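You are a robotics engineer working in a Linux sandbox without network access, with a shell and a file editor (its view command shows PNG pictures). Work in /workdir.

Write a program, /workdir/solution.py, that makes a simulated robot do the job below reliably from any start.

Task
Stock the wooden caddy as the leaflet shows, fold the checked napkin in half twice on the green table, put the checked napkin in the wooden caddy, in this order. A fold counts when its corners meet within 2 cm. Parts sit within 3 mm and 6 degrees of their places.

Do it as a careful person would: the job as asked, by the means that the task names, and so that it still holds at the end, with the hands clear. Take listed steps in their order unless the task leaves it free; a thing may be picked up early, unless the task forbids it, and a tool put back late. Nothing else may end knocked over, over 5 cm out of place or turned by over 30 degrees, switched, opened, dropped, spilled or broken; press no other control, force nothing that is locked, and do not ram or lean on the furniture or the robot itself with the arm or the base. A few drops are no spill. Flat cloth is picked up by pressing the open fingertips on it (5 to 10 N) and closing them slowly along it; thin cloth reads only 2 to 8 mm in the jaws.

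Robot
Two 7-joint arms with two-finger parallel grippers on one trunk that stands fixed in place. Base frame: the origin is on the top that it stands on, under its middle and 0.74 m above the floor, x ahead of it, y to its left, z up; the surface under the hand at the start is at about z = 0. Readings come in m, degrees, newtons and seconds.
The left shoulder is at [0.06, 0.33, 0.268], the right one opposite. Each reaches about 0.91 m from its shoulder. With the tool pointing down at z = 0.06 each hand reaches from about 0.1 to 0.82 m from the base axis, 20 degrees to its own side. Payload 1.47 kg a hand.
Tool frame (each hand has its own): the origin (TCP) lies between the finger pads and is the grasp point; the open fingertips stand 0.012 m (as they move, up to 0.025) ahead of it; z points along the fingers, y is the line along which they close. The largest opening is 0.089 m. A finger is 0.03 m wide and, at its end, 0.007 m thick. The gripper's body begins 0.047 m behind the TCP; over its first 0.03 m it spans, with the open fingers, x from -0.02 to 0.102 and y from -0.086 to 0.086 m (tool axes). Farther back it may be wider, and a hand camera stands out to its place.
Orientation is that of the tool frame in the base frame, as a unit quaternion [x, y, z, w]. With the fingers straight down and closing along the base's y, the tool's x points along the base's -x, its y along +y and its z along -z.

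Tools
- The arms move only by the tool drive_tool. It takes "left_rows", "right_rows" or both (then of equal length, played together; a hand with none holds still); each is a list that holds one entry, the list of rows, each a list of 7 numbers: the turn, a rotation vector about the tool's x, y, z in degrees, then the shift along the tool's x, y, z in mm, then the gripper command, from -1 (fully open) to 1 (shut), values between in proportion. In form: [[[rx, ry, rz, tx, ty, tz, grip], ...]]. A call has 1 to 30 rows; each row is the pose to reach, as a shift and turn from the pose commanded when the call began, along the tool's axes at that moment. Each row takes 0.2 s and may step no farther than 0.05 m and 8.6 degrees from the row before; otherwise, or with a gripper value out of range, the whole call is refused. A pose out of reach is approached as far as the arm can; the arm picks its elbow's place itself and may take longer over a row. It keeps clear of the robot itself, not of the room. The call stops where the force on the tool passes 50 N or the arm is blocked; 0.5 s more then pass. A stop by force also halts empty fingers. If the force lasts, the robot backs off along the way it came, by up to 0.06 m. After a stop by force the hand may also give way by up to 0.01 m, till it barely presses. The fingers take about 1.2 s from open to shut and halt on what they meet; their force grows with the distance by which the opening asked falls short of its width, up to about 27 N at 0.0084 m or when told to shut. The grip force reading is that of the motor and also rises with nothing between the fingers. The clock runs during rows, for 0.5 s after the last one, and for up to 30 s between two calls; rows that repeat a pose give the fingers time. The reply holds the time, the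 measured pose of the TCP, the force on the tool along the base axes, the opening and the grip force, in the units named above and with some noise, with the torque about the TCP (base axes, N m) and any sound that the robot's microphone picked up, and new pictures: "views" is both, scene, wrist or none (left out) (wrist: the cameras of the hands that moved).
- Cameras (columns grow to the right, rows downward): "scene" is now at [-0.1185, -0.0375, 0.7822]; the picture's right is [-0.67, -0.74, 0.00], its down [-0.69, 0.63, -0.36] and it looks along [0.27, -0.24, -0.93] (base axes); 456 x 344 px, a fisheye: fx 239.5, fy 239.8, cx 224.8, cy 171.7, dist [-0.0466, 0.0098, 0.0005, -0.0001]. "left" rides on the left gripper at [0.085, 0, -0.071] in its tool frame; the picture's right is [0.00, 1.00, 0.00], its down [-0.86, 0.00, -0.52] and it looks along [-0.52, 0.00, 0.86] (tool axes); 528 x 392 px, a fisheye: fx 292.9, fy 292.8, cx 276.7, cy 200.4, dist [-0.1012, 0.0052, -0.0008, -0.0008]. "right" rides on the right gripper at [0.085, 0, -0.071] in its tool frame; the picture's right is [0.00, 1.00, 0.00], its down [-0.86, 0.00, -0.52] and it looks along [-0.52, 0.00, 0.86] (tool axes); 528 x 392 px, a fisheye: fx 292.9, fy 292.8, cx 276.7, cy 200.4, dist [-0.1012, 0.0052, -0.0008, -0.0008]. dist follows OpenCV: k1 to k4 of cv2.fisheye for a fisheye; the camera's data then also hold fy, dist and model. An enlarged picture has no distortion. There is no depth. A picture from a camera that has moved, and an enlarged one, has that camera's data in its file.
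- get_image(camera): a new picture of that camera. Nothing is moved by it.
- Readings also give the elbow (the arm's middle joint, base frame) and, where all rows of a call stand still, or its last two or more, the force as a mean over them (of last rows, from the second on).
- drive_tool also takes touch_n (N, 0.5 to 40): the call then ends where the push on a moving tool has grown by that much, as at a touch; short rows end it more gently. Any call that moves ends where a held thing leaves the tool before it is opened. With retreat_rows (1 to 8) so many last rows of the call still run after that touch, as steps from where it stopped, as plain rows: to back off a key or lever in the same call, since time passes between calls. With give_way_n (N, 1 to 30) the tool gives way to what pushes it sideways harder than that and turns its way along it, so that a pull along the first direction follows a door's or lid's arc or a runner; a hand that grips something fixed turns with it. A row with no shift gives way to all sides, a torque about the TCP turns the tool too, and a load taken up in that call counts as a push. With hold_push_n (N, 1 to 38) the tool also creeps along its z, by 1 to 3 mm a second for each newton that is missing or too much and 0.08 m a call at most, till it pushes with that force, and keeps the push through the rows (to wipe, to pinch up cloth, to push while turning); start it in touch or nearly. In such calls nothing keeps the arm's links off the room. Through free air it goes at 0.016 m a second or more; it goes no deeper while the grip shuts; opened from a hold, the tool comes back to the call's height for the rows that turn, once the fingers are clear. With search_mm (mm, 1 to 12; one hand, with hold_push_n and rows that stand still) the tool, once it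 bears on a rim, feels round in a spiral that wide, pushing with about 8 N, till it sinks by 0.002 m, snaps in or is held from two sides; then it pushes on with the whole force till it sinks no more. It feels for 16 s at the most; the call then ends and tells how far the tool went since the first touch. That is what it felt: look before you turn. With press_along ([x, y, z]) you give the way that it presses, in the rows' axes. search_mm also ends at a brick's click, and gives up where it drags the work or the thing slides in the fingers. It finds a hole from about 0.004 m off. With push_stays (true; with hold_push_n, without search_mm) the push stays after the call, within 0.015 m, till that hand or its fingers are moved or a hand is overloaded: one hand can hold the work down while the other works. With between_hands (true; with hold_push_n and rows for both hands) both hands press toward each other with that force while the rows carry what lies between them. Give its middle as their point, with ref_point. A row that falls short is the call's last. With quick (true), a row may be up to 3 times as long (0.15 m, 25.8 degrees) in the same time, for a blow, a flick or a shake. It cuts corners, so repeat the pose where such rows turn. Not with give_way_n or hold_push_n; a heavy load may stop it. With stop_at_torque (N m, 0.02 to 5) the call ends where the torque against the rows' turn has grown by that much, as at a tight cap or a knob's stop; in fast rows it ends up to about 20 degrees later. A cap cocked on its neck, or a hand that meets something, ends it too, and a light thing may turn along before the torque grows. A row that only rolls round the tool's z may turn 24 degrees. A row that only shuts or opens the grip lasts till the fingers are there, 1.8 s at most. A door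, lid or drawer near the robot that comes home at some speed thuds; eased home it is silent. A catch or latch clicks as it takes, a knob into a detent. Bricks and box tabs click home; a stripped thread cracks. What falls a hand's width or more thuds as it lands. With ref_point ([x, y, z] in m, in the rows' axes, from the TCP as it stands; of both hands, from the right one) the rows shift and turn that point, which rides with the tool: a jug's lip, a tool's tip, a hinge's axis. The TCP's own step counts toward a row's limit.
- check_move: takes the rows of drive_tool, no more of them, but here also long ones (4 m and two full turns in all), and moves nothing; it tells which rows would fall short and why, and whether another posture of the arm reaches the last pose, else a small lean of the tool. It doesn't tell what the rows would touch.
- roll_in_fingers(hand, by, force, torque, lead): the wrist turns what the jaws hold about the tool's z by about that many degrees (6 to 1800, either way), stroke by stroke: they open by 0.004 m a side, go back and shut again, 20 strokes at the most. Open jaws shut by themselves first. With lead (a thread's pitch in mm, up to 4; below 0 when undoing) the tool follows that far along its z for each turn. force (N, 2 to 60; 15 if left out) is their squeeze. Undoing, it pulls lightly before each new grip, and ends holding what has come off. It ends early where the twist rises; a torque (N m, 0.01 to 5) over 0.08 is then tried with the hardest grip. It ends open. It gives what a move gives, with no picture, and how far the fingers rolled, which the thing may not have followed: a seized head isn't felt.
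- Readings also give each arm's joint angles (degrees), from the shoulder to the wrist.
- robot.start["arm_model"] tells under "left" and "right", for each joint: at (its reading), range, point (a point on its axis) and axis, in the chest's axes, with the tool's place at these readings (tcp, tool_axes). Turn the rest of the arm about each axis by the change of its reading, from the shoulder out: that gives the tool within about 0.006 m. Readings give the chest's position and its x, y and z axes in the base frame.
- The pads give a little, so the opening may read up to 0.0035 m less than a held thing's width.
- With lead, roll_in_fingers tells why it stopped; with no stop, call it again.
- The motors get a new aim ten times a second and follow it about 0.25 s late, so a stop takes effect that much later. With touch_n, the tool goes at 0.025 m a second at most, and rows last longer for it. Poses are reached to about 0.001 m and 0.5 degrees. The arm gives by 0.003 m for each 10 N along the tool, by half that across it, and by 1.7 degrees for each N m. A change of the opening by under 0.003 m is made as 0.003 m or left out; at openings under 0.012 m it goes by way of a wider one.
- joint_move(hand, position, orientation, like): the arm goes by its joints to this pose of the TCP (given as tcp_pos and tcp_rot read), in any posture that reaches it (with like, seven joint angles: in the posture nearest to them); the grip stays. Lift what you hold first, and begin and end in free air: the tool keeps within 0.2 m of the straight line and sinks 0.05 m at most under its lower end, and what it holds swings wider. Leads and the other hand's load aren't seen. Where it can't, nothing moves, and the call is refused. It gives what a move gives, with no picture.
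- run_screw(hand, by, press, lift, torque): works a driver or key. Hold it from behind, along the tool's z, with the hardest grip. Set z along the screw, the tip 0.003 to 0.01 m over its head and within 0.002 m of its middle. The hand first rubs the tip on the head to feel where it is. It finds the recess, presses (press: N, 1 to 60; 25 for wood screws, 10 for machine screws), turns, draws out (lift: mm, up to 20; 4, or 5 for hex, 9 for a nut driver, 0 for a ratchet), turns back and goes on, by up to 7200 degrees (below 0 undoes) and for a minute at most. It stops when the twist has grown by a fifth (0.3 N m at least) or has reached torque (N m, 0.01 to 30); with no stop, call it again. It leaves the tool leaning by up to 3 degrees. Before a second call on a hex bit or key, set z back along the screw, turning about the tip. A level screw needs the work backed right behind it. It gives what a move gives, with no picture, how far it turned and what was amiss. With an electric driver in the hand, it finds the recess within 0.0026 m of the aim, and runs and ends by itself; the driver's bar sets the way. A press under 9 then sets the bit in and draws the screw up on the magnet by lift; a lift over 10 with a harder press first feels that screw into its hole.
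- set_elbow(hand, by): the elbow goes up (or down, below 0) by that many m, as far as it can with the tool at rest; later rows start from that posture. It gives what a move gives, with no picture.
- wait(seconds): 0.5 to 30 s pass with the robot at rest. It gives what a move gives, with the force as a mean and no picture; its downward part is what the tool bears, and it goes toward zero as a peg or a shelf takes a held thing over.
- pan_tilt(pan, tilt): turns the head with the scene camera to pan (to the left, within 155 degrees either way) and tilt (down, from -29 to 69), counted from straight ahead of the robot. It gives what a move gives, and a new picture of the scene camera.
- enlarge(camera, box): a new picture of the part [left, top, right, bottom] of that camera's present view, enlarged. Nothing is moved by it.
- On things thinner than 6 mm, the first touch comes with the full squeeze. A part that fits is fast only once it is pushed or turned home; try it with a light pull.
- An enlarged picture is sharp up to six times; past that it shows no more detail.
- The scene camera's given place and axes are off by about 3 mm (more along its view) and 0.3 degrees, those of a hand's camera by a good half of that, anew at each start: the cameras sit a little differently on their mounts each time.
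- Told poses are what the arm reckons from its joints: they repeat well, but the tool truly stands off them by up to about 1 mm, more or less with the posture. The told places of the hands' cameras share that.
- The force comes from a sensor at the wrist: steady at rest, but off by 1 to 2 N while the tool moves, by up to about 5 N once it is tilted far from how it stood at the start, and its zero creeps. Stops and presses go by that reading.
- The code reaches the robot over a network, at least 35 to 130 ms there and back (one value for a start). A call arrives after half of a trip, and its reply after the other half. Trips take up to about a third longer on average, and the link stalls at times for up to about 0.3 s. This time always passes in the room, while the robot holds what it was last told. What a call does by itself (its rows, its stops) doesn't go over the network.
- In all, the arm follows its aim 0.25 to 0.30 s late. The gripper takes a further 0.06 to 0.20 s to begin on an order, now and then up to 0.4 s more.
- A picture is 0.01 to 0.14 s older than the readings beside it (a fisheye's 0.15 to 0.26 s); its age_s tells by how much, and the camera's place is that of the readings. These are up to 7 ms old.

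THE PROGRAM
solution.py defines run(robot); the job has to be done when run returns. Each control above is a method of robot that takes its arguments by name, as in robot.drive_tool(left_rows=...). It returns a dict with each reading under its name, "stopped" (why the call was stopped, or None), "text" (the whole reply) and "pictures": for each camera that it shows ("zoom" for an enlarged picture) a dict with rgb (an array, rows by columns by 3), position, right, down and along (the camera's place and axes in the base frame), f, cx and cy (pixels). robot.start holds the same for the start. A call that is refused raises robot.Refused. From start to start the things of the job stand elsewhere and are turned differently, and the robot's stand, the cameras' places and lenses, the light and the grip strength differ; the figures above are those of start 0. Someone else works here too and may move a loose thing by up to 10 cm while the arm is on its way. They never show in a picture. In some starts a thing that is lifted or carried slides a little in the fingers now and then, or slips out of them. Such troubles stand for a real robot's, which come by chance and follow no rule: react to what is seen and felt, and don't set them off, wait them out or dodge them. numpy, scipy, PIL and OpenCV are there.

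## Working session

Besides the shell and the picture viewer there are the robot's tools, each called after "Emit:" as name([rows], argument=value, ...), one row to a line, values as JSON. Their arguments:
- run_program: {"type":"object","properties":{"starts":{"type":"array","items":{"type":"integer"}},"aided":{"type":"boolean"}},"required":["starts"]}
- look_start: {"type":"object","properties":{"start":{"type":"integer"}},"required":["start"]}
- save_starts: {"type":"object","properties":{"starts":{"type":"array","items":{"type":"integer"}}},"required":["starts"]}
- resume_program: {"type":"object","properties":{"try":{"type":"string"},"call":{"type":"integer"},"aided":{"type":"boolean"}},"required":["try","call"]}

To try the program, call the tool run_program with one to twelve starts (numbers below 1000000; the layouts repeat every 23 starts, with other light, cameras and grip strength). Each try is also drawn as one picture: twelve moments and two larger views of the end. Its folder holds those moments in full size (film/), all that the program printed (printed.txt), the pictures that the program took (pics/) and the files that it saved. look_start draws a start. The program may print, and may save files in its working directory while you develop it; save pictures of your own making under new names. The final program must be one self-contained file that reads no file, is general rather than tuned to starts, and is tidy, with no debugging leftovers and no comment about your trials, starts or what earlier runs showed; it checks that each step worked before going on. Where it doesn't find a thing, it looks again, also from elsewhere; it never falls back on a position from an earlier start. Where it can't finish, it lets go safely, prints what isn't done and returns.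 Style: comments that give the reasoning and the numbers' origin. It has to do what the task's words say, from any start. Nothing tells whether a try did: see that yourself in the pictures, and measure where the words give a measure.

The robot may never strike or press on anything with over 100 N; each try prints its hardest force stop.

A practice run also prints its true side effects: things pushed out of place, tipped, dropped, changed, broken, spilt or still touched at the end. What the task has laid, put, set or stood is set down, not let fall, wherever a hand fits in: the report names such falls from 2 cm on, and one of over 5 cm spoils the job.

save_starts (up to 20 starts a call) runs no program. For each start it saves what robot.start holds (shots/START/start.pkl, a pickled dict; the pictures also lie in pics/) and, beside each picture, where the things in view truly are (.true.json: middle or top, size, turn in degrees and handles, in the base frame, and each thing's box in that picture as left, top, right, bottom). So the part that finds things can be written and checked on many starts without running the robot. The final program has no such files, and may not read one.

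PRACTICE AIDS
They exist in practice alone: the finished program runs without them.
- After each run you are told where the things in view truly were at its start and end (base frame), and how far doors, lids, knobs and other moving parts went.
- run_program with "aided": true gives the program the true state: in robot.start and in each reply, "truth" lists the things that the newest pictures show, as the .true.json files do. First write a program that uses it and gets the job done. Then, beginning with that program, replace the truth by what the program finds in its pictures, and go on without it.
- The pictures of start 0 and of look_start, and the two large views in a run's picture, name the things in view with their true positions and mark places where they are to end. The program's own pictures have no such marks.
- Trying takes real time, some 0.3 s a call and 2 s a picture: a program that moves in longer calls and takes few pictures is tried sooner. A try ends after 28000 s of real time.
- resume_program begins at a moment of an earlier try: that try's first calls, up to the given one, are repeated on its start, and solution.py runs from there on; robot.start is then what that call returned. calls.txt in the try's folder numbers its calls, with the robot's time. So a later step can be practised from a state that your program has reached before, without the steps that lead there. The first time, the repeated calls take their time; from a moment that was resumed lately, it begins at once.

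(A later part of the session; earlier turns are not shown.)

```bash
cd /workdir && cat src/60_cloth.py
```

```text
# ---------------------------------------------------------------------------
# The napkin in pictures
# ---------------------------------------------------------------------------
NAPKIN, CHECK = 0.33, 0.0165           # its side and that of one check, measured on it
STRIPES, PLAIN = [(0, 0), (0, 1), (1, 0), (1, 1)], [(2, 2)]


def shades(view):
    """The picture as 0 for the ground and 2, 3, 4 for white, pink and red checks.

    Redness tells them apart in any shade; wood is as red as pink but yellower."""
    redness, blueness = view.tone[..., 0], view.tone[..., 1]
    cloth = np.clip((blueness + 0.12 * redness + 0.09) / 0.04, 0, 1)
    return (np.interp(redness, [0.06, 0.21, 0.4, 0.72], [0, 2, 3, 4]) * cloth).astype(np.float32)


def largest_outline(grid, mask):
    """Outline of the mask's largest patch, as points; none if it is empty."""
    outlines = cv2.findContours(mask.astype(np.uint8), cv2.RETR_EXTERNAL, cv2.CHAIN_APPROX_NONE)[0]
    return grid.point(max(outlines, key=cv2.contourArea)[:, 0]) if outlines else np.zeros((0, 3))


def napkin_outline(view, grid):
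    """The napkin's outline, or None. Even in a heap it is over 0.1 m across, and part of it is red."""
    shade = np.nan_to_num(view.sample(grid.points, shades(view)))
    near_red = cv2.dilate((shade > 3.5).astype(np.uint8), np.ones((int(4 * CHECK / grid.cell),) * 2))
    mask = cv2.medianBlur((shade > 1).astype(np.uint8), 5) & near_red
    outline = largest_outline(grid, mask)
    return outline if len(outline) and cv2.contourArea(outline[:, :2].astype(np.float32)) > 0.01 else None


def table_edge(view, napkin):
    """A point on the table's edge beyond the napkin, and the way out there."""
    grid = Grid(at(napkin), 0.5, 0.004)
    tones = view.sample(grid.points)
    green = (np.abs(np.nan_to_num(tones[..., :2], nan=1)).max(-1) < 0.07).astype(np.uint8)
    outline = largest_outline(grid, cv2.medianBlur(green, 7))
    best, edge = 40, None                                   # at least 40 cells of straight edge
    for out in map(way, heading(napkin) + np.arange(-80, 80, 0.5)):
        far = outline @ out
        points = outline[far > far.max() - 0.008]
        # The picture's own border is no edge: there has to be floor in sight beyond it.
        points = points[view.sample(points + 0.04 * out)[:, 2] > -1.5]
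        if len(points) > best:
            best, edge = len(points), points
    if edge is None:
        return None
    out = left_of(np.linalg.svd(edge - edge.mean(0), full_matrices=False)[2][0])
    return edge.mean(0), out * np.sign(out @ edge.mean(0))


class Corner:
    """A corner of the napkin: the cloth lies between the hems `first` and `second`, which is to its left.

    stripes tells for each hem whether a red stripe runs along it. With an even number of
    checks a side, opposite hems differ in that."""

    def __init__(self, point, first, stripes, misfit):
        self.point, self.first, self.second = point, first, left_of(first)
        self.stripes, self.misfit = stripes, misfit

    def inside(self, by):
        return self.point + by * (self.first + self.second)


def search_corners(view, around, reach, turns, checks, cell, stripes=STRIPES, rim=0.009):
    """Lays the pattern of a flat corner, so many checks long and with a rim of ground, on the picture.

    Returns the places where it fits best, the best first. With stripes=PLAIN only the outline counts."""
    ceiling = 2 if stripes == PLAIN else 4
    shade = np.minimum(shades(view), ceiling)
    margin = int(rim / cell)
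    ticks = cell * np.arange(-margin, int(checks * CHECK / cell))
    x, y = np.meshgrid(ticks, ticks)
    patterns = [cv2.blur(np.where((x < 0) | (y < 0), 0, 2 + (y // CHECK + first) % 2 + (x // CHECK + second) % 2)
                         .clip(0, ceiling).astype(np.float32), (3, 3)) for first, second in stripes]
    found = []
    for first in map(way, turns):
        grid = Grid(around + ticks.mean() * (first + left_of(first)), reach + np.ptp(ticks) / 2 + cell, cell, first)
        image = np.nan_to_num(view.sample(grid.points, shade), nan=2)
        for kind, pattern in zip(stripes, patterns):
            misfit = cv2.matchTemplate(image, pattern, cv2.TM_SQDIFF) / pattern.size
            lowest = (misfit == cv2.erode(misfit, np.ones((15, 15)))) & (misfit <= max(0.5, misfit.min()))
            found += [Corner(grid.point([column + margin - 0.5, row + margin - 0.5]), first, kind, misfit[row, column])
                      for row, column in np.argwhere(lowest)]
    corners = []
    for corner in sorted(found, key=lambda each: each.misfit):
        if all(apart(corner.point, other.point) > 0.03 for other in corners):
            corners.append(corner)
    return corners


def measure_corner(view, point, first, reach, checks=3, turn=24, **options):
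    """The corner near that point and direction: first roughly, then finely."""
    rough = search_corners(view, point, reach, heading(first) + np.arange(-turn, turn + 1, 4), checks, 0.0015, **options)[0]
    options["stripes"] = [rough.stripes]
    return search_corners(view, rough.point, 0.003, heading(rough.first) + np.arange(-3, 4), checks, 0.0006, **options)[0]


def hem_near(view, spot, out):
    """Where the cloth ends, going out through the spot; None if that isn't within 25 mm."""
    steps = np.arange(-0.025, 0.025, 0.0005)
    strip = spot + steps[:, None, None] * out + span(left_of(out), 0.006, 5)
    cloth = np.flatnonzero((view.sample(strip, shades(view)) > 1).mean(1) > 0.5)
    return spot + steps[cloth[-1]] * out if len(cloth) and cloth[-1] < len(steps) - 6 else None
```

```bash
cd /workdir && cat src/70_fold.py
```

```text
class ClothHands:
    """The ways in which the hands take hold of cloth, carry it and let it go.

    While both hold it, they face along `side`, the way from the right hand to the left."""

    BITE = 0.04            # cloth gathered in a pinch; much less springs out from between the pads
    LET_OUT = 0.033        # how far beyond the fingertips the hem lies once that pleat is let out
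    INSET = 0.012          # of a pinch from the corner: nearly half a finger's width
    AWAY = {"left": 22, "right": 0}
    NARROW = 0.013         # the fingers make smaller openings only by way of wider ones

    def __init__(self, place):
        self.place, self.rig = place, place.rig

    def tips(self, routes, **options):
        return self.rig.move({hand: [by_tip(*pose) for pose in route] for hand, route in routes.items()}, **options)

    def look_at(self, hand, spot, facing):
        """A view from nearly straight above the spot."""
        self.tips({hand: [(at(spot, 0.07) + 0.01 * facing, down(facing))]}, rest=2)
        return self.place.look(hand)

    def pinch(self, hand, hem, out, facing, bite=BITE):
        """Gathers all the layers at a hem, and lifts them just off the table.

        The outer finger starts on the bare table and sweeps the cloth against the inner one,
        which stands higher by the cloth's thickness. If either bears no load, a layer
        slips under it; so the hand leans till the push acts midway between them."""
        rig, wide, rise = self.rig, bite + 0.006, T("rise", 0.002)

        def rot(opening):
            return lean(down(facing), out, min(12, np.degrees(rise / (opening + 0.009))))

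        spot = hem + (wide / 2 - bite) * out
        self.tips({hand: [(at(spot, z), rot(wide)) for z in (0.06, 0.02, 0.009)]}, opening=wide, rest=2)
        free_force, free_torque = rig.force(hand), rig.torque(hand)
        rig.stay(hand, 7, hold_push_n=8)
        log = []
        for _ in range(6):
            force, torque = rig.force(hand) - free_force, rig.torque(hand) - free_torque
            outward = -(torque @ left_of(out) + TIP * force @ out) / max(force[2], 4)
            log.append(outward)
            if abs(outward) < 0.006:
                break
            rise -= 0.04 * outward                          # 1 mm of rise shifts the push by about 25 mm
            rig.play({hand: [(*by_tip(rig.tip(hand), rot(wide)), wide)] * 4}, hold_push_n=8)
        tip, give = rig.tip(hand), rig.rot(hand) * rot(wide).inv()
        rows = [(*by_tip(tip - (wide - opening) / 2 * out, give * rot(opening)), opening)
                for opening in np.linspace(wide, self.NARROW, 10)[1:]]
        rig.play({hand: rows + [(*rows[-1][:2], 0)] * 2}, hold_push_n=8)
        self.tips({hand: [(at(rig.tip(hand), 0.01), down(facing))]})
        note('pinch', hand, rig.width(hand), log, rise)

    def rub(self, hand, spot, facing, push, by=None):
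        """Presses the fingertips on the cloth and, if told to, drags its top layer by that much."""
        rig = self.rig
        self.tips({hand: [(at(spot, z), down(facing)) for z in (0.05, 0.02, 0.008)]}, opening=self.NARROW)
        rig.stay(hand, 7, hold_push_n=push)
        if by is not None:
            rig.shift([hand], by, step=0.008, hold_push_n=push)
        rig.shift([hand], 0.05 * UP)

    def carry(self, route, **options):
        """Takes the held hem through (middle, height, side). Close together, the hands lean apart."""
        close = self.width < 0.2
        self.tips({hand: [(at(middle + SIDE[hand] * self.width / 2 * side, z + 0.015 * close * np.radians(self.AWAY[hand])),
                           lean(down(-side if close else side), SIDE[hand] * side, close * self.AWAY[hand]))
                          for middle, z, side in route] for hand in HANDS}, **{"step": 0.025, **options})

    def let_out(self, lead, hands=HANDS):
        """Opens with the inner fingers standing still, which lets the pleats out the way they came."""
        rig = self.rig
        rig.play({hand: [(rig.pos(hand) + opening / 2 * lead, rig.rot(hand), opening)
                         for opening in [*np.linspace(self.NARROW, 0.05, 5), 0.05, 0.05]] for hand in hands})
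        rig.shift(hands, 0.06 * UP)

    def pinch_pair(self, ends, out, layers):
        """Both hands take a short side with those ends; that leaves their bodies little room.

        The left hand goes first, and then leans away from the right one's camera."""
        rig = self.rig
        side = unit(ends["left"] - ends["right"])
        rig.move({hand: [(at(rig.pos(hand), 0.17), rig.rot(hand))] for hand in HANDS}, opening=self.BITE + 0.006)
        for hand in HANDS:
            rig.swing(hand, at(ends[hand] + 0.06 * SIDE[hand] * side, 0.2), -side)
        for hand in HANDS:
            view = self.look_at(hand, ends[hand], -side)
            inward = -SIDE[hand] * side
            corner = measure_corner(view, at(ends[hand], 0.001 * layers), inward if left_of(inward) @ out < 0 else -out,
                                    0.025, 2, 12, stripes=PLAIN)
            note('end', hand, corner.point, corner.misfit, mm(corner.point - ends[hand]))
            self.pinch(hand, corner.point + self.INSET * inward, out, -side)
            if hand == "left":
                self.tips({hand: [(rig.tip(hand) + 0.006 * UP, lean(down(-side), side, self.AWAY[hand]))]})
        self.width = apart(rig.tip("left"), rig.tip("right"))
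        note('width', self.width)
        return at(rig.tip("left") + rig.tip("right")) / 2, unit(at(rig.tip("left") - rig.tip("right")))


class Folder(ClothHands):
    """Spreads the napkin, folds it twice and lays it in the caddy's tray."""

    DROP = NAPKIN - ClothHands.LET_OUT      # how far it hangs from the fingertips

    def find_napkin(self):
        """An enlarged view of the napkin from the head, its outline there, and the whole view."""
        place = self.place
        place.park()
        for pose in place.HEAD_POSES:
            whole = place.look_with_head(*pose)
            outline = napkin_outline(whole, Grid([0.35, 0, 0.005], (0.55, 0.8), 0.003))
            if outline is not None:
                pixels = whole.pixels(outline)
                box = np.clip([pixels.min(0) - 20, pixels.max(0) + 20], 0, whole.tone.shape[1::-1]).astype(int)
                view = View(self.rig.call("enlarge", camera="scene", box=box.ravel().tolist())["pictures"]["zoom"])
                return view, outline, whole
        raise Trouble("I can't find the napkin")

    def choose_corners(self, view, outline):
        """Two flat corners {hand: corner} at the ends of one hem, with the cloth beyond that hem."""
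        middle = (outline.min(0) + outline.max(0)) / 2
        corners = search_corners(view, at(middle, 0.002), np.ptp(outline, axis=0).max() * 0.7, range(0, 360, 6), 2, 0.002)
        note('corners', [(mm(c.point)[:2], round(heading(c.first)), c.stripes, round(float(c.misfit), 2)) for c in corners[:4]])
        pairs = [(left.misfit + right.misfit, left, right) for left in corners for right in corners
                 if left.stripes == (right.stripes[1], 1 - right.stripes[0])
                 and left.point[1] - right.point[1] > 0.15
                 and abs(self.rig.wrist_angle("left", left.point, -left.first)) < 165
                 and abs(self.rig.wrist_angle("right", right.point, right.second)) < 165]
        return dict(zip(HANDS, min(pairs, key=lambda pair: pair[0])[1:])) if pairs else None

    @staticmethod
    def hems(hand, corner):
        """Directions from a corner that the hand is to take: along the hem to be held, and along the side."""
        return (corner.first, corner.second)[::SIDE[hand]]

    def flatten(self, hand, corner):
        """Measures the corner from close by, and draws it out till no pleat lies within the bite."""
        for _ in range(3):
            along, side = self.hems(hand, corner)
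            facing = -SIDE[hand] * along
            view = self.look_at(hand, corner.point, facing)
            corner = measure_corner(view, corner.point, corner.first, 0.02, 2, stripes=[corner.stripes])
            wider = measure_corner(view, corner.point, corner.first, 0.003, 4, 4, stripes=[corner.stripes])
            note('corner', hand, corner.point, corner.misfit, wider.point, wider.misfit)
            if corner.misfit > 0.5:
                return None
            if wider.misfit < 0.45:
                return wider
            side = self.hems(hand, corner)[1]
            self.rub(hand, corner.inside(CHECK), facing, 3, -0.04 * side)
            corner.point = corner.point - 0.04 * side
        return corner

    def stretch(self, side):
        """Draws the held hem taut, to about 1 N; returns the distance between the hands."""
        rig = self.rig

        def pull():
            return (rig.force("right") - rig.force("left")) @ side / 2

        slack = pull()
        while pull() - slack < 0.75 and apart(rig.pos("left"), rig.pos("right")) < NAPKIN + 0.01:
            rig.move({hand: [(rig.pos(hand) + 0.004 * SIDE[hand] * side, rig.rot(hand))] for hand in HANDS})
        return apart(rig.pos("left"), rig.pos("right")) - 0.002 * (pull() - slack)    # the arms give 2 mm a newton

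    def sweep(self, base, way_points, **options):
        self.carry([(base + far * self.out, z, self.side) for far, z in way_points], **options)

    def comb(self, brink):
        """Hangs the cloth beyond the table's edge and draws it in over it, which brushes out folds."""
        self.sweep(brink, [(0.025, self.DROP + 0.045), (0.025, self.DROP - 0.065), (-0.045, self.DROP - 0.08),
                           (-0.175, 0.145), (max(-0.285, 0.09 - brink @ self.out), 0.10)])

    def fold_over(self, hem, lead, side, layers):
        """The cloth trails on the table to about `hem`: brings the held hem over onto that one, which lies toward `lead`."""
        self.carry([(hem - 0.17 * lead, 0.125, side)], rest=2)
        free = {}
        for hand in HANDS:
            inward = -SIDE[hand] * side
            guess = at(hem - (self.width / 2 + self.INSET) * inward, 0.001 + 0.001 * layers)
            free[hand] = measure_corner(self.place.look(hand), guess, inward if left_of(inward) @ lead < 0 else -lead, 0.03)
            note('free', hand, free[hand].point, free[hand].misfit, free[hand].stripes, mm(free[hand].point - guess))
        stage('laid')
        side = unit(free["left"].point - free["right"].point)
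        lead = unit(lead - (lead @ side) * side)
        hem = (free["left"].point + free["right"].point) / 2
        self.carry([(hem - (self.LET_OUT + short) * lead, z, side)
                    for short, z in ((0.07, 0.09), (0.025, 0.045), (0.003, 0.02), (0, 0.008 + 0.002 * layers))], step=0.02)
        self.let_out(lead)
        return free, side, lead

    def fold_once(self):
        rig, place = self.rig, self.place
        view, outline, whole = self.find_napkin()
        edge, self.out = table_edge(whole, outline.mean(0))
        self.side = side = left_of(self.out)
        self.brink = (edge @ self.out) * self.out
        corners = self.choose_corners(view, outline)
        for hand in HANDS[::-1]:
            rig.swing(hand, at(corners[hand].point + 0.1 * unit(at(corners[hand].point - SHOULDER[hand] + [0.2, 0, 0])), 0.17),
                      -SIDE[hand] * self.hems(hand, corners[hand])[0], 30 * (hand == "right"))
            corners[hand] = self.flatten(hand, corners[hand])
        for hand in HANDS:
            along, inward = self.hems(hand, corners[hand])
            self.pinch(hand, corners[hand].point + self.INSET * along, -inward, -SIDE[hand] * along)
            rig.shift([hand], 0.012 * UP)
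        # the place of the fold
        self.free_from = (place.caddy.tray @ side) + TRAY_SIZE[0] / 2 + 0.01 + 0.027
        brink = self.brink + (self.free_from + NAPKIN / 2) * side
        start = {hand: (rig.tip(hand), heading(rig.facing(hand))) for hand in HANDS}
        self.tips({hand: [(at(tip + part * (brink + 0.14 * SIDE[hand] * side - 0.075 * self.out - tip), z),
                           down(way(turn + min(1, 1.6 * part) * wrap(heading(side) - turn))))
                          for part, z in ((0.15, 0.12), (0.35, 0.25), (1, 0.36))]
                   for hand, (tip, turn) in start.items()}, step=0.03)
        self.width = self.stretch(side)
        note('width', self.width)
        self.comb(brink)
        self.sweep(brink, [(-0.27, 0.25), (-0.28, self.DROP + 0.02), (-0.25, self.DROP - 0.005), (-0.15, self.DROP - 0.04),
                           (-0.04, 0.17), (0.065, 0.10)])
        free, side, lead = self.fold_over(brink - 0.19 * self.out, -self.out, side, 1)
        stage('fold1')
        for hand in HANDS:
            self.rub(hand, free[hand].inside(0.02), side, 10)
        tops = {}
        for hand in HANDS:
            stripes = corners[hand].stripes
            tops[hand] = measure_corner(self.look_at(hand, free[hand].point, side), at(free[hand].point, 0.003), free[hand].first, 0.015, 4, 8, stripes=[stripes], rim=0)
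            note('top', hand, tops[hand].point, tops[hand].misfit)
        stage('pressed1')
        self.corner, self.lead = at(free["left"].point), lead

    def fold_twice(self):
        rig = self.rig
        ends = {"right": self.corner, "left": self.corner - 0.15 * self.lead}
        lead = left_of(self.lead) * np.sign(left_of(self.lead) @ self.side)
        middle, side = self.pinch_pair(ends, lead, 2)
        self.carry([(middle - far * lead, z, side) for far, z in ((0.015, 0.05), (0.05, 0.09))], rest=2)
        self.place.look("right"); self.place.look("left"); stage('lifted')
        self.carry([(middle - far * lead, z, side) for far, z in
                    ((0.06, 0.22), (0.03, self.DROP + 0.02), (0, self.DROP + 0.02), (0.03, self.DROP - 0.005), (0.13, self.DROP - 0.04),
                     (0.22, 0.17), (0.305, 0.10))])
        free, side, lead = self.fold_over(middle - 0.05 * lead, lead, side, 2)
        stage('fold2')
        self.tips({"left": [(at(rig.tip("left") + 0.12 * side, 0.15), down(-side))]})
        self.look_at("right", free["right"].point, -side)
        self.rub("right", free["right"].inside(0.02), -side, 10)
        self.look_at("right", free["right"].point, -side)
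        stage('pressed2')
        self.corner, self.lead, self.across = at(free["right"].point), lead, side

    def stow(self):
        rig, caddy = self.rig, self.place.caddy
        lead = -self.lead
        ends = {"right": self.corner + 0.155 * lead, "left": self.corner + 0.155 * lead + 0.15 * self.across}
        middle, side = self.pinch_pair(ends, lead, 4)
        wall = at(caddy.tray) + TRAY_SIZE[0] / 2 * caddy.along + 0.015 * caddy.front
        lead, front = -caddy.along, caddy.front
        self.carry([(middle + 0.01 * lead, 0.05, side)] + [(wall + far * lead, z, front) for far, z in ((-0.08, 0.075), (0.02, 0.075), (0.09, 0.05), (0.145, 0.025))], step=0.02)
        self.let_out(lead)
        self.place.park()
        self.look_at("right", caddy.tray, -front)
        stage('tray')
```

```bash
cd /workdir && cat src/50_stock.py && cat src/40_bottles.py
```

```text
class Workplace:
    """What the steps share: the arms, the cameras and where the caddy was last seen."""

    # Out of the head camera's way and over free table, clear of the leaflet's height (0.265 m) on the right.
    PARK = {"left": np.array([0.36, 0.30, 0.24]), "right": np.array([0.42, -0.36, 0.34])}
    HEAD_POSES = [(0, 69), (-50, 60), (50, 60), (-100, 60), (100, 60)]      # the first covers both arms' reach

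    def __init__(self, robot):
        self.rig = Rig(robot)
        self.mount = {hand: np.zeros(6) for hand in HANDS}
        self.caddy = None

    def look(self, hand):
        return View(self.rig.call("get_image", camera=hand)["pictures"][hand]).remount(self.mount[hand])

    def look_with_head(self, pan, tilt):
        self.rig.call("pan_tilt", pan=pan, tilt=tilt)
        self.rig.call("wait", seconds=0.5)                  # pictures lag, and the head has to be at rest
        return View(self.rig.call("get_image", camera="scene")["pictures"]["scene"])

    def unfold_arms(self):
        """From any posture into the elbow-up one. A joint move may sag by 5 cm, so it starts high."""
        self.rig.move({hand: [(at(self.rig.pos(hand), 0.38), self.rig.rot(hand))] for hand in HANDS})
        for hand in HANDS:
            self.rig.swing(hand, at(self.PARK[hand], 0.38), way(180))

    def park(self):
        """Straight up till the fingertips clear the bottles, then one arm after the other, away from each other."""
        rig = self.rig
        rig.move({hand: [(at(rig.pos(hand), max(0.16, rig.pos(hand)[2])), rig.rot(hand))] for hand in HANDS})
        for hand in HANDS:
            rig.go(hand, self.PARK[hand], down(way(150)))

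    def find_caddy(self, first=0):
        """Finds the caddy by its empty holes, to about a centimetre."""
        roughly = self.caddy and self.caddy.along
        reach = Grid([0.35, 0, BLOCK_TOP], (0.55, 0.8), 0.002)
        views = chain(map(self.look, HANDS[::-1] if self.caddy else ()),
                      (self.look_with_head(*pose) for pose in self.HEAD_POSES), map(self.look, HANDS))
        for view in views:
            caddy = search_caddy(view, reach, first, roughly)
            if caddy:
                self.caddy = caddy
                return
        raise Trouble("I can't find the caddy's holes")


class Stocker:
    """Puts the seven things in their holes with the hand on the caddy's side."""

    GRIP = 0.056           # TCP above the foot: the gripper's body then clears the 0.101 m tall neighbours
    HOVER = 0.16           # open fingertips pass over the bottles
    CARRY = 0.205          # a held bottle passes over them even after sliding by 4 cm
    SURVEY = 0.28

    def __init__(self, place):
        self.place, self.rig = place, place.rig
        self.hand = "right" if place.caddy.middle[1] < 0 else "left"
        self.standing = {}                                  # kind: foot, of those not yet stocked

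    @property
    def facing(self):
        """The camera then stands over the empty holes, and the fingers close across the row."""
        return -self.place.caddy.along

    def view_from(self, pos, facing=None, **options):
        self.rig.go(self.hand, pos, down(self.facing if facing is None else facing), rest=2, **options)
        return self.place.look(self.hand)

    def calibrate(self):
        """The holes leave 1 mm of play, less than the hand camera's error; so that is measured first."""
        place = self.place
        for _ in range(3):
            spot, sightings = at(place.caddy.middle, 0.22), []
            for facing in (-self.facing, self.facing):
                self.rig.swing(self.hand, at(spot, 0.28), facing)
                view = self.view_from(spot, facing)
                sightings.append((view, measure_holes(view, place.caddy)))
            if all(len(centres) >= 3 for _, centres in sightings):
                place.mount[self.hand] = fit_mount(sightings, place.caddy)
                place.caddy = place.caddy.fitted({**sightings[0][1], **sightings[1][1]})
                return
            self.rig.go(self.hand, place.PARK[self.hand])
            place.find_caddy()
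        raise Trouble("I can't see the caddy's holes from close by")

    def survey(self, kind, attempt):
        """Looks from above for all that is still to stock, around the caddy until `kind` shows."""
        caddy = self.place.caddy
        todo = LEAFLET[LEAFLET.index(kind):]
        spots = [caddy.tray + far * caddy.along + side * caddy.front
                 for far in (-0.2, -0.1, 0.05, 0.2) for side in (-0.04, 0.08)]
        for spot in np.roll(spots, -attempt, 0):
            if 0.25 < apart(spot, SHOULDER[self.hand]) < 0.7:
                self.rig.go(self.hand, at(self.rig.pos(self.hand), self.SURVEY))
                found = search_bottles(self.view_from(at(spot, self.SURVEY)), todo, spot, 0.24)
                self.standing = {each: foot for each, (foot, rating) in found.items() if rating > 0.25}
                if kind in self.standing:
                    return

    def grip_facing(self, kind):
        """A turn of the hand at which the open fingers, 5 cm to each side with their links, have room."""
        foot = self.standing[kind]
        others = np.array([at(p - foot) for each, p in self.standing.items() if each is not kind] + [[1, 1, 0]])

        def room(facing):
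            return np.hypot(others @ facing, np.maximum(np.abs(others @ left_of(facing)) - 0.045, 0)).min()

        facings = [way(heading(self.facing) + turn) for turn in (0, 20, -20, 40, -40, 60, -60, 80, -80, 100, -100)]
        return max((f for f in facings if abs(self.rig.wrist_angle(self.hand, foot, f)) < 165),
                   key=lambda facing: min(room(facing), 0.03))

    def locate(self, kind):
        """Ends with the open hand over the thing, just seen there; returns its foot."""
        for attempt in range(8):
            if kind not in self.standing:
                self.survey(kind, attempt)
                if kind not in self.standing:
                    break
            guess, facing = self.standing[kind], self.grip_facing(kind)
            over = at(guess, self.HOVER)
            views = [self.view_from(over + ahead * facing, facing, opening=0.055) for ahead in (0.06, 0)]
            foot, rating = search_bottles(views[1], [kind], guess, 0.04)[kind]
            if rating < 0.28:
                del self.standing[kind]
                continue
            self.standing[kind] = foot = snap_bottle(views, kind, foot)
            if apart(foot, guess) < 0.012:                  # else it has been moved, maybe between the views
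                return foot
        raise Trouble(f"I can't find the {kind.name} standing anywhere")

    def holds(self):
        """Body or, after a slide, shoulder."""
        return 0.014 < self.rig.width(self.hand) < 0.034

    def pick(self, kind):
        rig, hand = self.rig, self.hand
        foot = self.locate(kind)
        rig.go(hand, at(foot, self.HOVER - 0.02))
        rig.go(hand, foot + self.GRIP * UP, touch_n=6)
        if rig.pos(hand)[2] < foot[2] + self.GRIP + 0.004:  # nothing was in the fingers' way
            rig.stay(hand, opening=0)
            if self.holds() and not rig.go(hand, at(foot, self.CARRY)) and self.holds():
                return True
        self.withdraw()
        return False

    def withdraw(self):
        self.rig.stay(self.hand, opening=0.048)
        self.rig.go(self.hand, at(self.rig.pos(self.hand), max(self.HOVER, self.rig.pos(self.hand)[2])))

    def insert(self, kind, number):
        """Sets the held thing down on the floor of its hole; False if it left the hand on the way."""
        place, rig, hand = self.place, self.rig, self.hand
        for _ in range(6):
            rig.go(hand, at(rig.pos(hand), self.CARRY))
            view = self.view_from(at(place.caddy.hole(number), self.CARRY))
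            if not self.holds():
                return False
            centres = measure_holes(view, place.caddy, number)
            if number not in centres:
                rig.go(hand, at(place.caddy.middle, self.SURVEY), rest=2)
                place.find_caddy(number)
                continue
            place.caddy = place.caddy.fitted(centres)
            foot = held_foot(view, kind, rig.pos(hand), rig.rot(hand))
            rot = down(self.facing)
            seat = at(place.caddy.hole(number), HOLE_FLOOR) - rot.apply(foot)
            # The second, short move takes out what the first leaves over.
            rig.go(hand, at(seat, 0.14), rot)
            rig.go(hand, at(seat, 0.135), rot)
            rig.go(hand, seat - 0.007 * UP, rot, touch_n=5)
            halfway = seat[2] + (BLOCK_TOP - HOLE_FLOOR) / 2
            if self.holds() and rig.pos(hand)[2] > halfway:             # it stands on the rim
                rig.stay(hand, 3, hold_push_n=5, search_mm=4)
            if self.holds() and rig.pos(hand)[2] < halfway:
                return True
        raise Trouble(f"the {kind.name} won't go into its hole")

    def stands_in_hole(self, kind, number):
        """From above, its top hides the hole's wooden floor, and the caddy is still where it was."""
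        caddy = self.place.caddy
        hole = caddy.hole(number)
        view = self.view_from(at(hole, self.CARRY) + 0.05 * self.facing)
        top = view.sample(at(hole, HOLE_FLOOR + kind.profile[-1, 0]) + level_shifts(0.004, 5))
        block = view.sample(hole + lattice(span(caddy.front, 0.018, 2), span(caddy.along, 0.015, 2)))
        note('stands', woodness(top).mean(), woodness(block).mean(), len(measure_holes(view, caddy, number + 1)))
        return woodness(top).mean() < 0.3 < woodness(block).mean() and (
            number == HOLES - 1 or number + 1 in measure_holes(view, caddy, number + 1))

    def stock(self, kind, number):
        for _ in range(6):
            if self.pick(kind):
                seated = self.insert(kind, number)
                self.withdraw()
                del self.standing[kind]
                if seated and self.stands_in_hole(kind, number):
                    return
        raise Trouble(f"I can't get the {kind.name} into its hole")


# ---------------------------------------------------------------------------
# The bottles and shakers
# ---------------------------------------------------------------------------
RADIUS = 0.015
BOARD_TOP = 0.008
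BODY_SPOTS = 15        # spots at which a body's tone is read: five heights by three sides
# Profiles as (height, radius), measured in a side view.
BOTTLE = 0.001 * np.array([(1.5, 14.6), (10, 15), (20, 15), (30, 15), (40, 15), (50, 15), (61, 15), (65, 14.2),
                           (71, 11.4), (77.5, 8.8), (85, 8.8), (92.7, 8.8)])
SHAKER = 0.001 * np.array([(1.5, 14.6), (10, 15), (20, 15), (30, 15), (40, 15), (50, 15), (61, 15), (65, 13.7),
                           (71, 13.5), (75, 11.4), (78, 7.5)])


class Kind:
    """One of the things to stock, with its tone and by how much light and gloss change its colour."""

    def __init__(self, name, profile, tone, spread):
        self.name, self.profile, self.tone = name, profile, np.array(tone)
        self.spread = np.array([spread, spread, 0.55])

    def likeness(self, tones, parts=3):
        """0 to 1; with parts=2 brightness is left out."""
        return np.nan_to_num(np.exp(-np.sum(((tones - self.tone) / self.spread)[..., :parts] ** 2, -1)))


# The leaflet's steps, which fill the holes from left to right as the caddy's labels say too.
LEAFLET = [Kind("salt", SHAKER, (0.09, 0.06, 0.3), 0.12), Kind("pepper", SHAKER, (0.08, 0.11, -0.95), 0.16),
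           Kind("hot sauce", BOTTLE, (0.9, -0.02, 0.0), 0.35), Kind("mild sauce", BOTTLE, (-0.26, -0.35, -0.3), 0.25),
           Kind("smoky sauce", BOTTLE, (0.59, -0.4, 0.27), 0.25), Kind("ranch", BOTTLE, (-0.17, 0.39, -0.15), 0.22),
           Kind("lime juice", BOTTLE, (0.18, -0.85, 0.1), 0.4)]


def silhouette(view, profile, foot, axis=UP):
    """Points of a bottle's outline with their normals, and spots on its near side, then on its top."""
    eye = view.eye - foot
    height = eye @ axis
    far = np.linalg.norm(eye - height * axis) + 1e-9
    near = unit(eye - height * axis + 1e-9 * view.axes[0])
    side = np.cross(axis, near)
    # Candidates lie on the profile's circles, among them where the sight grazes the body.
    graze = np.arccos(min(RADIUS / far, 0.9))
    turn = np.r_[np.linspace(-graze, graze, 9)[:-1], np.linspace(graze, 2 * np.pi - graze, 11)[:-1]]
    radial = np.tile(np.outer(np.cos(turn), near) + np.outer(np.sin(turn), side), (len(profile), 1))
    levels, radii = np.repeat(profile, len(turn), 0).T
    points = radii[:, None] * radial + levels[:, None] * axis
    # One is on the outline if the line of sight through it cuts none of the circles.
    rays = points - eye
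    cuts = eye + rays[:, None] * ((profile[:, 0] - height) / (levels[:, None] - height + 1e-9))[..., None]
    off_axis = np.linalg.norm(cuts - profile[:, :1] * axis, axis=-1)
    normals = across(view, foot + points, np.cross(axis, radial))
    normals *= np.sign(np.sum(normals * radial, 1))[:, None]
    clear = off_axis > profile[:, 1] - 0.0002
    keep = clear.all(1)
    if profile is SHAKER:                   # the seam under the steel top is its plainest line
        keep |= (levels == SHAKER[7, 0]) & clear[:, 8:].all(1)
    body = lattice(np.linspace(0.008, 0.056, 5)[:, None] * axis,
                   [RADIUS * (np.cos(a) * near + np.sin(a) * side) for a in (-0.6, 0, 0.6)])
    top = lattice([profile[-1, 0] * axis], span(near, 0.007, 5), span(side, 0.007, 5))
    return foot + points[keep], normals[keep], foot + np.r_[body, top]


def step_size(step):
    """0 to 1 for a step in tone; shading changes brightness more readily than colour."""
    return np.tanh(np.linalg.norm(step * [1, 1, 0.6], axis=-1) / 0.25)


def rate(view, kinds, points, normals, body):
    """For poses on the leading axes: how well an outline of each kind's colour stands out there."""
    inside, outside = (view.sample(points + side * 0.003 * normals) for side in (-1, 1))
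    edges = np.nan_to_num(step_size(inside - outside)).mean(-1)
    shown = view.sample(body)
    tone = np.median(shown[..., :BODY_SPOTS, :], -2)
    # The shakers have little colour to go by, but their steel tops glint.
    glint = np.clip(np.nan_to_num(shown[..., BODY_SPOTS:, 2]).max(-1) / 0.7, 0.4, 1)
    return np.stack([edges * np.sqrt(kind.likeness(tone)) * kind.likeness(inside, 2).mean(-1)
                     * (glint if kind.profile is SHAKER else 1) for kind in kinds])


def search_bottles(view, kinds, around, reach):
    """The best place {kind: (foot, rating)} for each kind, standing within reach of a point.

    The outline depends only on the distance from under the camera, so it is made once a ring."""
    below, places, ratings = at(view.eye, BOARD_TOP), [], []
    for far in np.arange(max(0.005, apart(around, below) - reach), apart(around, below) + reach, 0.003):
        turns = Rot.from_euler("z", np.arange(0, 2 * np.pi, 0.003 / far)).as_matrix()
        turns = turns[np.linalg.norm((below + turns[:, :, 0] * far - around)[:, :2], axis=1) < reach]
        rating = np.zeros((len(kinds), len(turns)))
        for profile in (BOTTLE, SHAKER):
            alike = [i for i, kind in enumerate(kinds) if kind.profile is profile]
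            if alike and len(turns):
                points, normals, body = silhouette(view, profile, below + [far, 0, 0])
                points, normals, body = (part @ turns.transpose(0, 2, 1)
                                         for part in (points - below, normals, body - below))
                rating[alike] = rate(view, [kinds[i] for i in alike], below + points, normals, below + body)
        places.append(below + turns[:, :, 0] * far)
        ratings.append(rating)
    places, ratings = np.concatenate(places), np.concatenate(ratings, 1)
    return {kind: (places[np.argmax(rating)], rating.max()) for kind, rating in zip(kinds, ratings)}


def snap_bottle(views, kind, foot):
    """Lays a standing bottle's outline on the edges in views from above and aslant; returns its foot.

    The two directions together tell the height, which is that of one of the surfaces it can stand on."""
    fits = []
    for height, odds in ((0.0, 1.0), (BOARD_TOP, 1.15), (BLOCK_TOP, 1.0)):    # in doubt it is still on the board
        spot = at(foot, height)
        for reach in (0.007, 0.0012):
            parts = []
            for view in views:
                points, normals, _ = silhouette(view, kind.profile, spot)
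                parts.append((edge_profiles(view, points, normals, 1.5 * reach, step_size), normals))
            shift, strength = best_shift(parts, level_shifts(reach, 17))
            spot = spot + shift
        fits.append((odds * strength, spot))
    return max(fits, key=lambda fit: fit[0])[1]


def held_foot(view, kind, tcp, rot):
    """Where the held bottle's foot is, in tool axes. A bottle that slides goes down and may lean sideways."""
    sideways, fingers = rot.apply([[0, 1, 0], [0, 0, 1]])
    fits = []
    for depth in np.arange(0.048, 0.1, 0.001):
        points, normals, _ = silhouette(view, kind.profile, tcp + depth * fingers, -fingers)
        level = depth - (points - tcp) @ fingers
        # The foot and the top show; between them the fingers hide the outline.
        foot, top = level < 0.015, (level > 0.063) & (np.abs(normals @ fingers) > 0.3)
        (shift, foot_score), (_, top_score) = (
            best_shift([(edge_profiles(view, points[part], normals[part], 0.004, step_size), normals[part])],
                       span(sideways, 0.003, 13)) for part in (foot, top))
        colour = kind.likeness(view.sample(points[foot] + shift - 0.004 * normals[foot])).mean()
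        fits.append((foot_score * np.sqrt(colour) + top_score, shift @ sideways, depth))
    return np.array([0, *max(fits)[1:]])
```

```bash
cd /workdir && for f in dev/aid.py dev/log.py dev/e4.py dev/e10.py dev/e11.py dev/e3.py tmp/w.py tmp/x.py tmp/s.py tmp/z.py; do echo "### $f"; cat $f; done
```

```text
### dev/aid.py

def ab(a,b,z=0.0): return np.array([(b-a)*0.70711,(a+b)*0.70711,z])
def toab(p): p=np.array(p); return np.stack([(p[...,1]-p[...,0])*0.70711,(p[...,0]+p[...,1])*0.70711],-1)
UA=ab(1,0); UB=ab(0,1)
NAMES=['white shaker','black shaker','red sauce bottle','green sauce bottle','orange sauce bottle','ranch bottle','lime juice bottle']
def things(r):
    t=r.get('truth'); t=t.get('things',[]) if isinstance(t,dict) else t or []
    return {x['name']:x for x in t if 'centre' in x or 'own_corners' in x}
def mm(p): p=np.array(p); return np.round(1000*np.r_[toab(p),p[2:]],1).tolist()
NOTES=[]
def note(tag,*v): NOTES.append((tag,v))
TUNE={}
def T(k,d): return TUNE.get(k,d)
def stage(tag): pass
### dev/log.py
import pickle,traceback
LOG=[]; TR={}; RIG=[]; OUT=[]; TEXT=[]
_call=Rig.call
def call(s,tool,**kw):
    RIG[:]=[s]
    r=_call(s,tool,**kw); TR.update(things(r))
    TEXT.append((tool,{k:v for k,v in kw.items() if 'rows' not in k},[len(v[0]) for k,v in kw.items() if k.endswith('_rows')],r['text'],{h:(mm(s.pos(h)),s.read[h+'_joint angles'],s.width(h)) for h in HANDS}))
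    for c,p in (r.get('pictures') or {}).items(): LOG.append((c,p,things(r),{h:(s.pos(h),s.rot(h).as_quat()) for h in HANDS}))
    if 'leant' in r['text']: say(f'LEANT@{len(TEXT)}')
    if 'short by' in r['text']: say(f'short@{len(TEXT)}')
    if tool=='drive_tool' and min(np.linalg.norm(s.force(h)) for h in HANDS)>4.5: say(f'TOUCH@{len(TEXT)}')
    if toab(r.get('right_elbow',[0,0,0]))[1]<-0.355: say(f'wall@{len(TEXT)}')
    if 'search_mm' in kw: say('search')
    elif r.get('stopped') and 'touch_n' not in kw: say('STOP',r['stopped'][:70])
    return r
Rig.call=call
def say(*a): OUT.append(' '.join(map(str,a)))
def own(): return np.array(TR['checked napkin']['own_corners'])
def i3(v): return ','.join('%.0f'%x for x in v)
def err(p):
    if 'checked napkin' not in TR: return i3(mm(p)[:2])
    return p
def near(p):
    C=own(); k=np.argmin(np.linalg.norm(C-p,axis=1)); return f'{k}:{i3(mm(p-C[k])[:2])}'
def note(tag,*v):
    NOTES.append((tag,v,len(LOG)))
    aided='checked napkin' in TR
    if tag=='pinch': say(f'{v[0][0]}w{v[1]*1000:.1f}[{i3(np.array(v[2])*1000)}:{v[3]*1000:.1f}]')
    elif tag=='width': say(f'D{v[0]*1000:.0f}')
    elif tag=='corner': say(f'c{v[0][0]}({v[2]:.2f} {v[4]:.2f})')
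    elif tag=='end': say(f'e{v[0][0]}({v[2]:.2f} {i3(v[3][:2])})')
    elif tag=='free': say(f'f({near(v[1]) if aided else ""} {v[2]:.2f} {i3(v[4][:2])})')
    elif tag=='top': say(f't({near(v[1]) if aided else ""} {v[2]:.2f})')
    elif tag in ('corners','stands'): pass
    else: say(tag,*v)
def stage(tag):
    if 'checked napkin' not in TR: return
    RIG[0].call('get_image',camera='scene'); C=own(); NOTES.append((tag,C,len(LOG)))
    g=max(np.linalg.norm(C[i]-C[j]) for i in range(4) for j in range(i))
    if tag=='laid' and C[:,2].max()>0.05 and np.linalg.norm(C[0]-C[3])>0.1: return
    if g>0.1: say(f'\n {tag}@{len(TEXT)} 3-0 {i3(mm(C[3]-C[0]))} 2-1 {i3(mm(C[2]-C[1]))} |')
    else: say(f'\n {tag}@{len(TEXT)} '+' '.join(f'{k}-1 {i3(mm(C[k]-C[1]))}' for k in (2,3,0))+f' MAX {1000*g:.0f} |')
def finish():
    print(*OUT); pickle.dump((LOG,NOTES),open('log.pkl','wb')); pickle.dump(TEXT,open('text.pkl','wb'))
def resumed(robot):
    w=Workplace(robot); w.rig.call('wait',seconds=0.5); w.rig.call('get_image',camera='scene'); LOG.clear()
    for h in HANDS: w.rig.opening[h]=0 if w.rig.width(h)<0.011 else w.rig.width(h)
    w.caddy=Caddy(ab(-0.5196,0.038),UA)
    return w,Folder(w)
def jaws(rig,hs=HANDS,r=75):
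    for h in hs: rig.call('enlarge',camera=h,box=[277-r,235-r,277+r,235+r])
### dev/e4.py
def run(robot):
    try:
        w=Workplace(robot); w.unfold_arms(); w.find_caddy(); s=Stocker(w); s.calibrate()
        f=Folder(w); f.fold_once(); f.fold_twice(); f.stow()
    except Exception: say(traceback.format_exc()[-600:])
    finish()
### dev/e10.py
def gather(f,hand,spot,facing,wide=0.07,push=10,n=14):
    rig=f.rig; out=left_of(facing); rise=0
    def rot(o): return lean(down(facing),out,np.degrees(rise/(wide+0.009)))
    f.tips({hand:[(at(spot,z),rot(wide)) for z in (0.07,0.03,0.008)]},opening=wide,rest=2)
    F0,T0=rig.force(hand),rig.torque(hand); rig.stay(hand,8,hold_push_n=push); log=[]
    for _ in range(4):
        F,Q=rig.force(hand)-F0,rig.torque(hand)-T0; c=-(Q@left_of(out)+TIP*F@out)/max(F[2],4); log.append(c*1000)
        if abs(c)<0.012: break
        rise-=0.03*c; rig.play({hand:[(*by_tip(rig.tip(hand),rot(wide)),wide)]*4},hold_push_n=push)
    rows=[(rig.pos(hand),rig.rot(hand),o) for o in np.linspace(wide,0.013,n)[1:]]
    rig.play({hand:rows+[(*rows[-1][:2],0)]*2},hold_push_n=push); w0=rig.width(hand)
    f.tips({hand:[(at(rig.tip(hand),0.01),down(facing))]})
    say(f'{hand[0]}[{i3(log)}] W{w0*1000:.1f}>{rig.width(hand)*1000:.1f}')
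def clasp(f,hand,spot,facing,z=0.005):
    rig=f.rig; f.tips({hand:[(at(spot,zz),down(facing)) for zz in (0.06,z)]},opening=0.07)
    rig.play({hand:[(rig.pos(hand),rig.rot(hand),o) for o in (*np.linspace(0.07,0.013,7)[1:],0,0)]}); say(f'clasp W{rig.width(hand)*1000:.1f}')
def stow(w,f):
    rig=w.rig; caddy=w.caddy; C=own()*[1,1,0]; K=np.array(TR['checked napkin']['corners'])*[1,1,0]; lead=-UA; side=UB
    ends={h:K[np.argmax(K@(lead+SIDE[h]*side))] for h in HANDS}
    middle,side=f.pinch_pair(ends,lead,4); stage('pinched'); w.look('right')
    wall = at(caddy.tray) + TRAY_SIZE[0] / 2 * caddy.along + 0.015 * caddy.front; front=caddy.front
    def carry(pts,**o):
        f.tips({h:[(at(wall+far*lead+SIDE[h]*f.width/2*front,z+0.006*(h=='left')),lean(lean(down(-front),front,f.AWAY[h]),lead,t)) for far,z,t in pts] for h in HANDS},**{'step':0.02,**o})
    f.carry([(middle + 0.01 * lead, 0.05, side)]); carry([(-0.07,0.075,0)],rest=2); stage('raised'); w.look('right')
    carry([(0.02,0.075,0),(0.09,0.05,-5),(0.15,0.02,-8)],rest=2); stage('in')
    f.let_out(lead); w.park(); f.look_at('right',caddy.tray+0.03*UA,-front); stage('tray')
def state(rig,tag):
    rig.call('get_image',camera='scene'); C=own(); t=rig.tip('right'); say(f'\n {tag}',*[f'{k}:'+i3(mm(C[k]-t)) for k in (3,0,2,1)])
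def fold2(w,f,insets=(0.016,0.016),wide=0.07,tilt=25):
    rig=w.rig; C=own()*[1,1,0]; mid=C.mean(0); lead=unit(C[1]+C[2]-C[0]-C[3]); side=left_of(lead)
    rig.move({h:[(at(rig.pos(h),0.17),rig.rot(h))] for h in HANDS},opening=wide)
    spots={'right':mid+insets[1]*side,'left':mid+(0.158-insets[0])*side}
    rig.swing('left',at(spots['left']+0.06*side,0.2),-side); rig.swing('right',at(spots['right']-0.06*side,0.2),-side)
    gather(f,'left',spots['left'],-side,wide); f.tips({'left':[(rig.tip('left')+0.006*UP,lean(down(-side),side,22))]}); state(rig,'L')
    f.look_at('right',spots['right'],-side)
    clasp(f,'right',spots['right'],-side); state(rig,'R'); w.look('right')
    f.width=apart(rig.tip('left'),rig.tip('right')); m=at(rig.tip('left')+rig.tip('right'))/2; say('D%.0f'%(1000*f.width))
    def carry(pts,**o):
        f.tips({h:[(at(m+far*lead+SIDE[h]*f.width/2*side,z+0.006*(h=='left')),lean(lean(down(-side),side,f.AWAY[h]),lead,t)) for far,z,t in pts] for h in HANDS},**{'step':0.02,**o})
    carry([(0,0.05,0)],rest=2); state(rig,'50')
    carry([(0,0.17,0),(-0.14,0.17,0)],rest=4); state(rig,'hang'); say('W',i3([1e4*rig.width(h) for h in HANDS])); w.look('right')
    carry([(-0.13,0.135,0),(-0.06,0.11,0),(0.02,0.05,tilt/2),(0.06,0.012,tilt)],rest=2); stage('laid2'); w.look('right')
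    f.let_out(lead); stage('fold2')
    f.tips({"left": [(at(rig.tip("left") + 0.12 * side, 0.15), down(-side))]})
    f.look_at('right',own().mean(0)+0.07*lead+0.04*side,-side)
def run(robot):
    w,f=resumed(robot)
    try: fold2(w,f); stow(w,f)
    except Exception: say(traceback.format_exc()[-300:])
    finish()
### dev/e11.py
def gaps(rig,tag):
    rig.call('get_image',camera='scene'); C=own(); g=max(np.linalg.norm(C[i]-C[j]) for i in range(4) for j in range(i))
    say(tag,*[i3(mm(C[k]-C[1])[:2]) for k in (2,3,0)],f'M{1000*g:.0f} |')
def clasp(f,hand,spot,facing,z=0.005,wide=0.07,bias=0):
    rig=f.rig; f.tips({hand:[(at(spot,zz),down(facing)) for zz in (0.06,z)]},opening=wide)
    rig.play({hand:[(rig.pos(hand),rig.rot(hand),o) for o in (*np.linspace(wide,0.013,7)[1:],0,0)]}); say(f'clasp W{rig.width(hand)*1000:.1f}')
def cycle(w,f,bl,br,high=0.075):
    rig=w.rig; rig.call('get_image',camera='scene'); K=np.array(TR['checked napkin']['corners'])*[1,1,0]
    e={s:K[np.argmax(K@(-UA+s*UB))] for s in (-1,1)}; side=unit(e[1]-e[-1]); lead=-left_of(side); assert apart(e[1],e[-1])>0.14
    f.tips({h:[(at(e[SIDE[h]]+0.06*SIDE[h]*side,0.12),down(-side))] for h in HANDS},opening=0.07)
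    f.pinch('left',e[-1]+0.138*side,lead,-side,bl); t=at(rig.tip('left')); f.tips({'left':[(at(t,0.016),lean(down(-side),side,22))]}); gaps(rig,'P')
    v=f.look_at('right',e[-1],-side); c=measure_corner(v,at(e[-1],0.005),side if left_of(side)@lead<0 else -lead,0.03,2,24,stripes=PLAIN); say(i3(mm(c.point-e[-1])[:2]))
    spot=c.point+((t-c.point)@side-0.124)*side
    f.pinch('right',at(spot),lead,-side,br); gaps(rig,'C'); w.look('right')
    m=at(rig.tip('left')+rig.tip('right'))/2; off={h:at(rig.tip(h))-m for h in HANDS}
    def carry(pts,base,**o):
        f.tips({h:[(at(base-far*UA+off[h],z+0.006*(h=='left')),lean(down(-side),side,f.AWAY[h])) for far,z in pts] for h in HANDS},**{'step':0.02,**o})
    carry([(0.005,0.04),(0.02,high)],m,rest=3); gaps(rig,'H'); w.look('right')
    carry([(0.03,high),(0.06,0.03),(0.075,0.012)],m,rest=2); gaps(rig,'L')
    rig.play({h:[(rig.pos(h)-o/2*UA,rig.rot(h),o) for o in [*np.linspace(0.013,0.07,6),0.07]] for h in HANDS}); rig.shift(HANDS,0.06*UP); gaps(rig,'R'); say('\n'); w.look('right')
def run(robot):
    w,f=resumed(robot); rig=w.rig
    try:
        gaps(rig,'0'); say('\n')
        TUNE['rise']=0.0025
        for v in VAR: cycle(w,f,*v)
        w.look('right')
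    except Exception: say(traceback.format_exc()[-300:])
    finish()
VAR=[(0.055,0.065)]
### dev/e3.py
import pickle
LOG=[]; TR={}
_call=Rig.call
def call(s,tool,**kw):
    r=_call(s,tool,**kw); TR.update(things(r))
    for c,p in (r.get('pictures') or {}).items(): LOG.append((c,p,things(r),s.pos('right'),s.rot('right').as_quat()))
    if 'search_mm' in kw: print('  search',[l for l in r['text'].split('\n') if 'went since' in l][0][-27:] if 'went since' in r['text'] else r['stopped'])
    elif r.get('stopped') and 'touch_n' not in kw: print('  stop',r['stopped'][:70])
    return r
Rig.call=call
def run(robot):
    w=Workplace(robot); w.unfold_arms(); w.find_caddy(); s=Stocker(w); s.calibrate()
    _loc=s.locate
    def loc(kind):
        f=_loc(kind); t=TR.get(NAMES[LEAFLET.index(kind)])
        if t and (apart(f,t['centre'])>0.003 or abs(f[2]-t['foot_top_z'][0])>0.003): print('  LOC',kind.name,mm(f-at(t['centre'],t['foot_top_z'][0])))
        return f
    s.locate=loc
    try:
        for k,K in enumerate(LEAFLET): s.stock(K,k)
    except Trouble as e: print('TROUBLE',e)
    print(*['%.1f/%.1f/%d'%v for t,v in NOTES if t=='stands'],len(LOG),w.rig.read['clock'])
    pickle.dump(LOG,open('log.pkl','wb'))
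### tmp/w.py
# montage of the hand pictures of the newest (or given) run: w.py run cols scale [first last]
exec(open('tmp/l.py').read())
import os
r=sys.argv[1] if sys.argv[1]!='-' else sorted(os.listdir('runs'))[-1]
LOG,N=pickle.load(open(f'runs/{r}/log.pkl','rb')); a,b=(int(sys.argv[4]),int(sys.argv[5])) if len(sys.argv)>4 else (0,999)
idx=[i for i in range(len(LOG)) if LOG[i][0]!='scene'][a:b]
show([np.clip(LOG[i][1]['rgb']*1.3,0,255).astype(np.uint8) for i in idx],int(sys.argv[2]),float(sys.argv[3]),[f'{i} {LOG[i][0]} '+' '.join(t for t,v,k in N if k==i+1) for i in idx])
### tmp/x.py
import pickle,sys,os
r=sys.argv[1] if sys.argv[1]!='-' else sorted(os.listdir('runs'))[-1]
T=pickle.load(open(f'runs/{r}/text.pkl','rb')); a,b=(int(sys.argv[2]),int(sys.argv[3])) if len(sys.argv)>2 else (0,0)
for i,(tool,kw,n,text,H) in enumerate(T):
    L=[l for l in text.split('\n') if not l.startswith(('left_','right_','chest','head','clock','left joints allow','right joints allow','picture','truth','done','scene','zoom','left:','right:'))]
    if a<=i+1<=b or (a==b==0 and any(k in text for k in('short','blocked','limit','thud','reach'))):
        kw.pop('views',0); print(i+1,tool,str(kw)[:50],n,' '.join(f"{h[0]}{[round(x) for x in p]}w{w*1000:.1f}" for h,(p,j,w) in H.items()),' / '.join(L)[:330] if tool=='drive_tool' else '')
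### tmp/s.py
# usage: s.py run cols scale first last : montage of the logged pictures
exec(open('tmp/l.py').read())
LOG,N=pickle.load(open(f'runs/{sys.argv[1]}/log.pkl','rb')); a,b=int(sys.argv[4]),int(sys.argv[5])
idx=[i for i in range(len(LOG))][a:b]
show([LOG[i][1]['rgb'] for i in idx],int(sys.argv[2]),float(sys.argv[3]),[f'{i} {LOG[i][0]} '+' '.join(t for t,v,k in N if k==i+1) for i in idx])
### tmp/z.py
# montage of zooms of the newest run: rows = hands
exec(open('tmp/l.py').read())
import os
r=sys.argv[1] if len(sys.argv)>1 and sys.argv[1]!='-' else sorted(os.listdir('runs'))[-1]
LOG,N=pickle.load(open(f'runs/{r}/log.pkl','rb'))
Z=[np.clip(x[1]['rgb']*1.5,0,255).astype(np.uint8) for x in LOG if x[0]=='zoom']; k=int(sys.argv[2]) if len(sys.argv)>2 else 2
Z=sum([Z[i::k] for i in range(k)],[]); n=(len(Z)+k-1)//k
show(Z,n,min(0.8,1900/n/Z[0].shape[1]))
```

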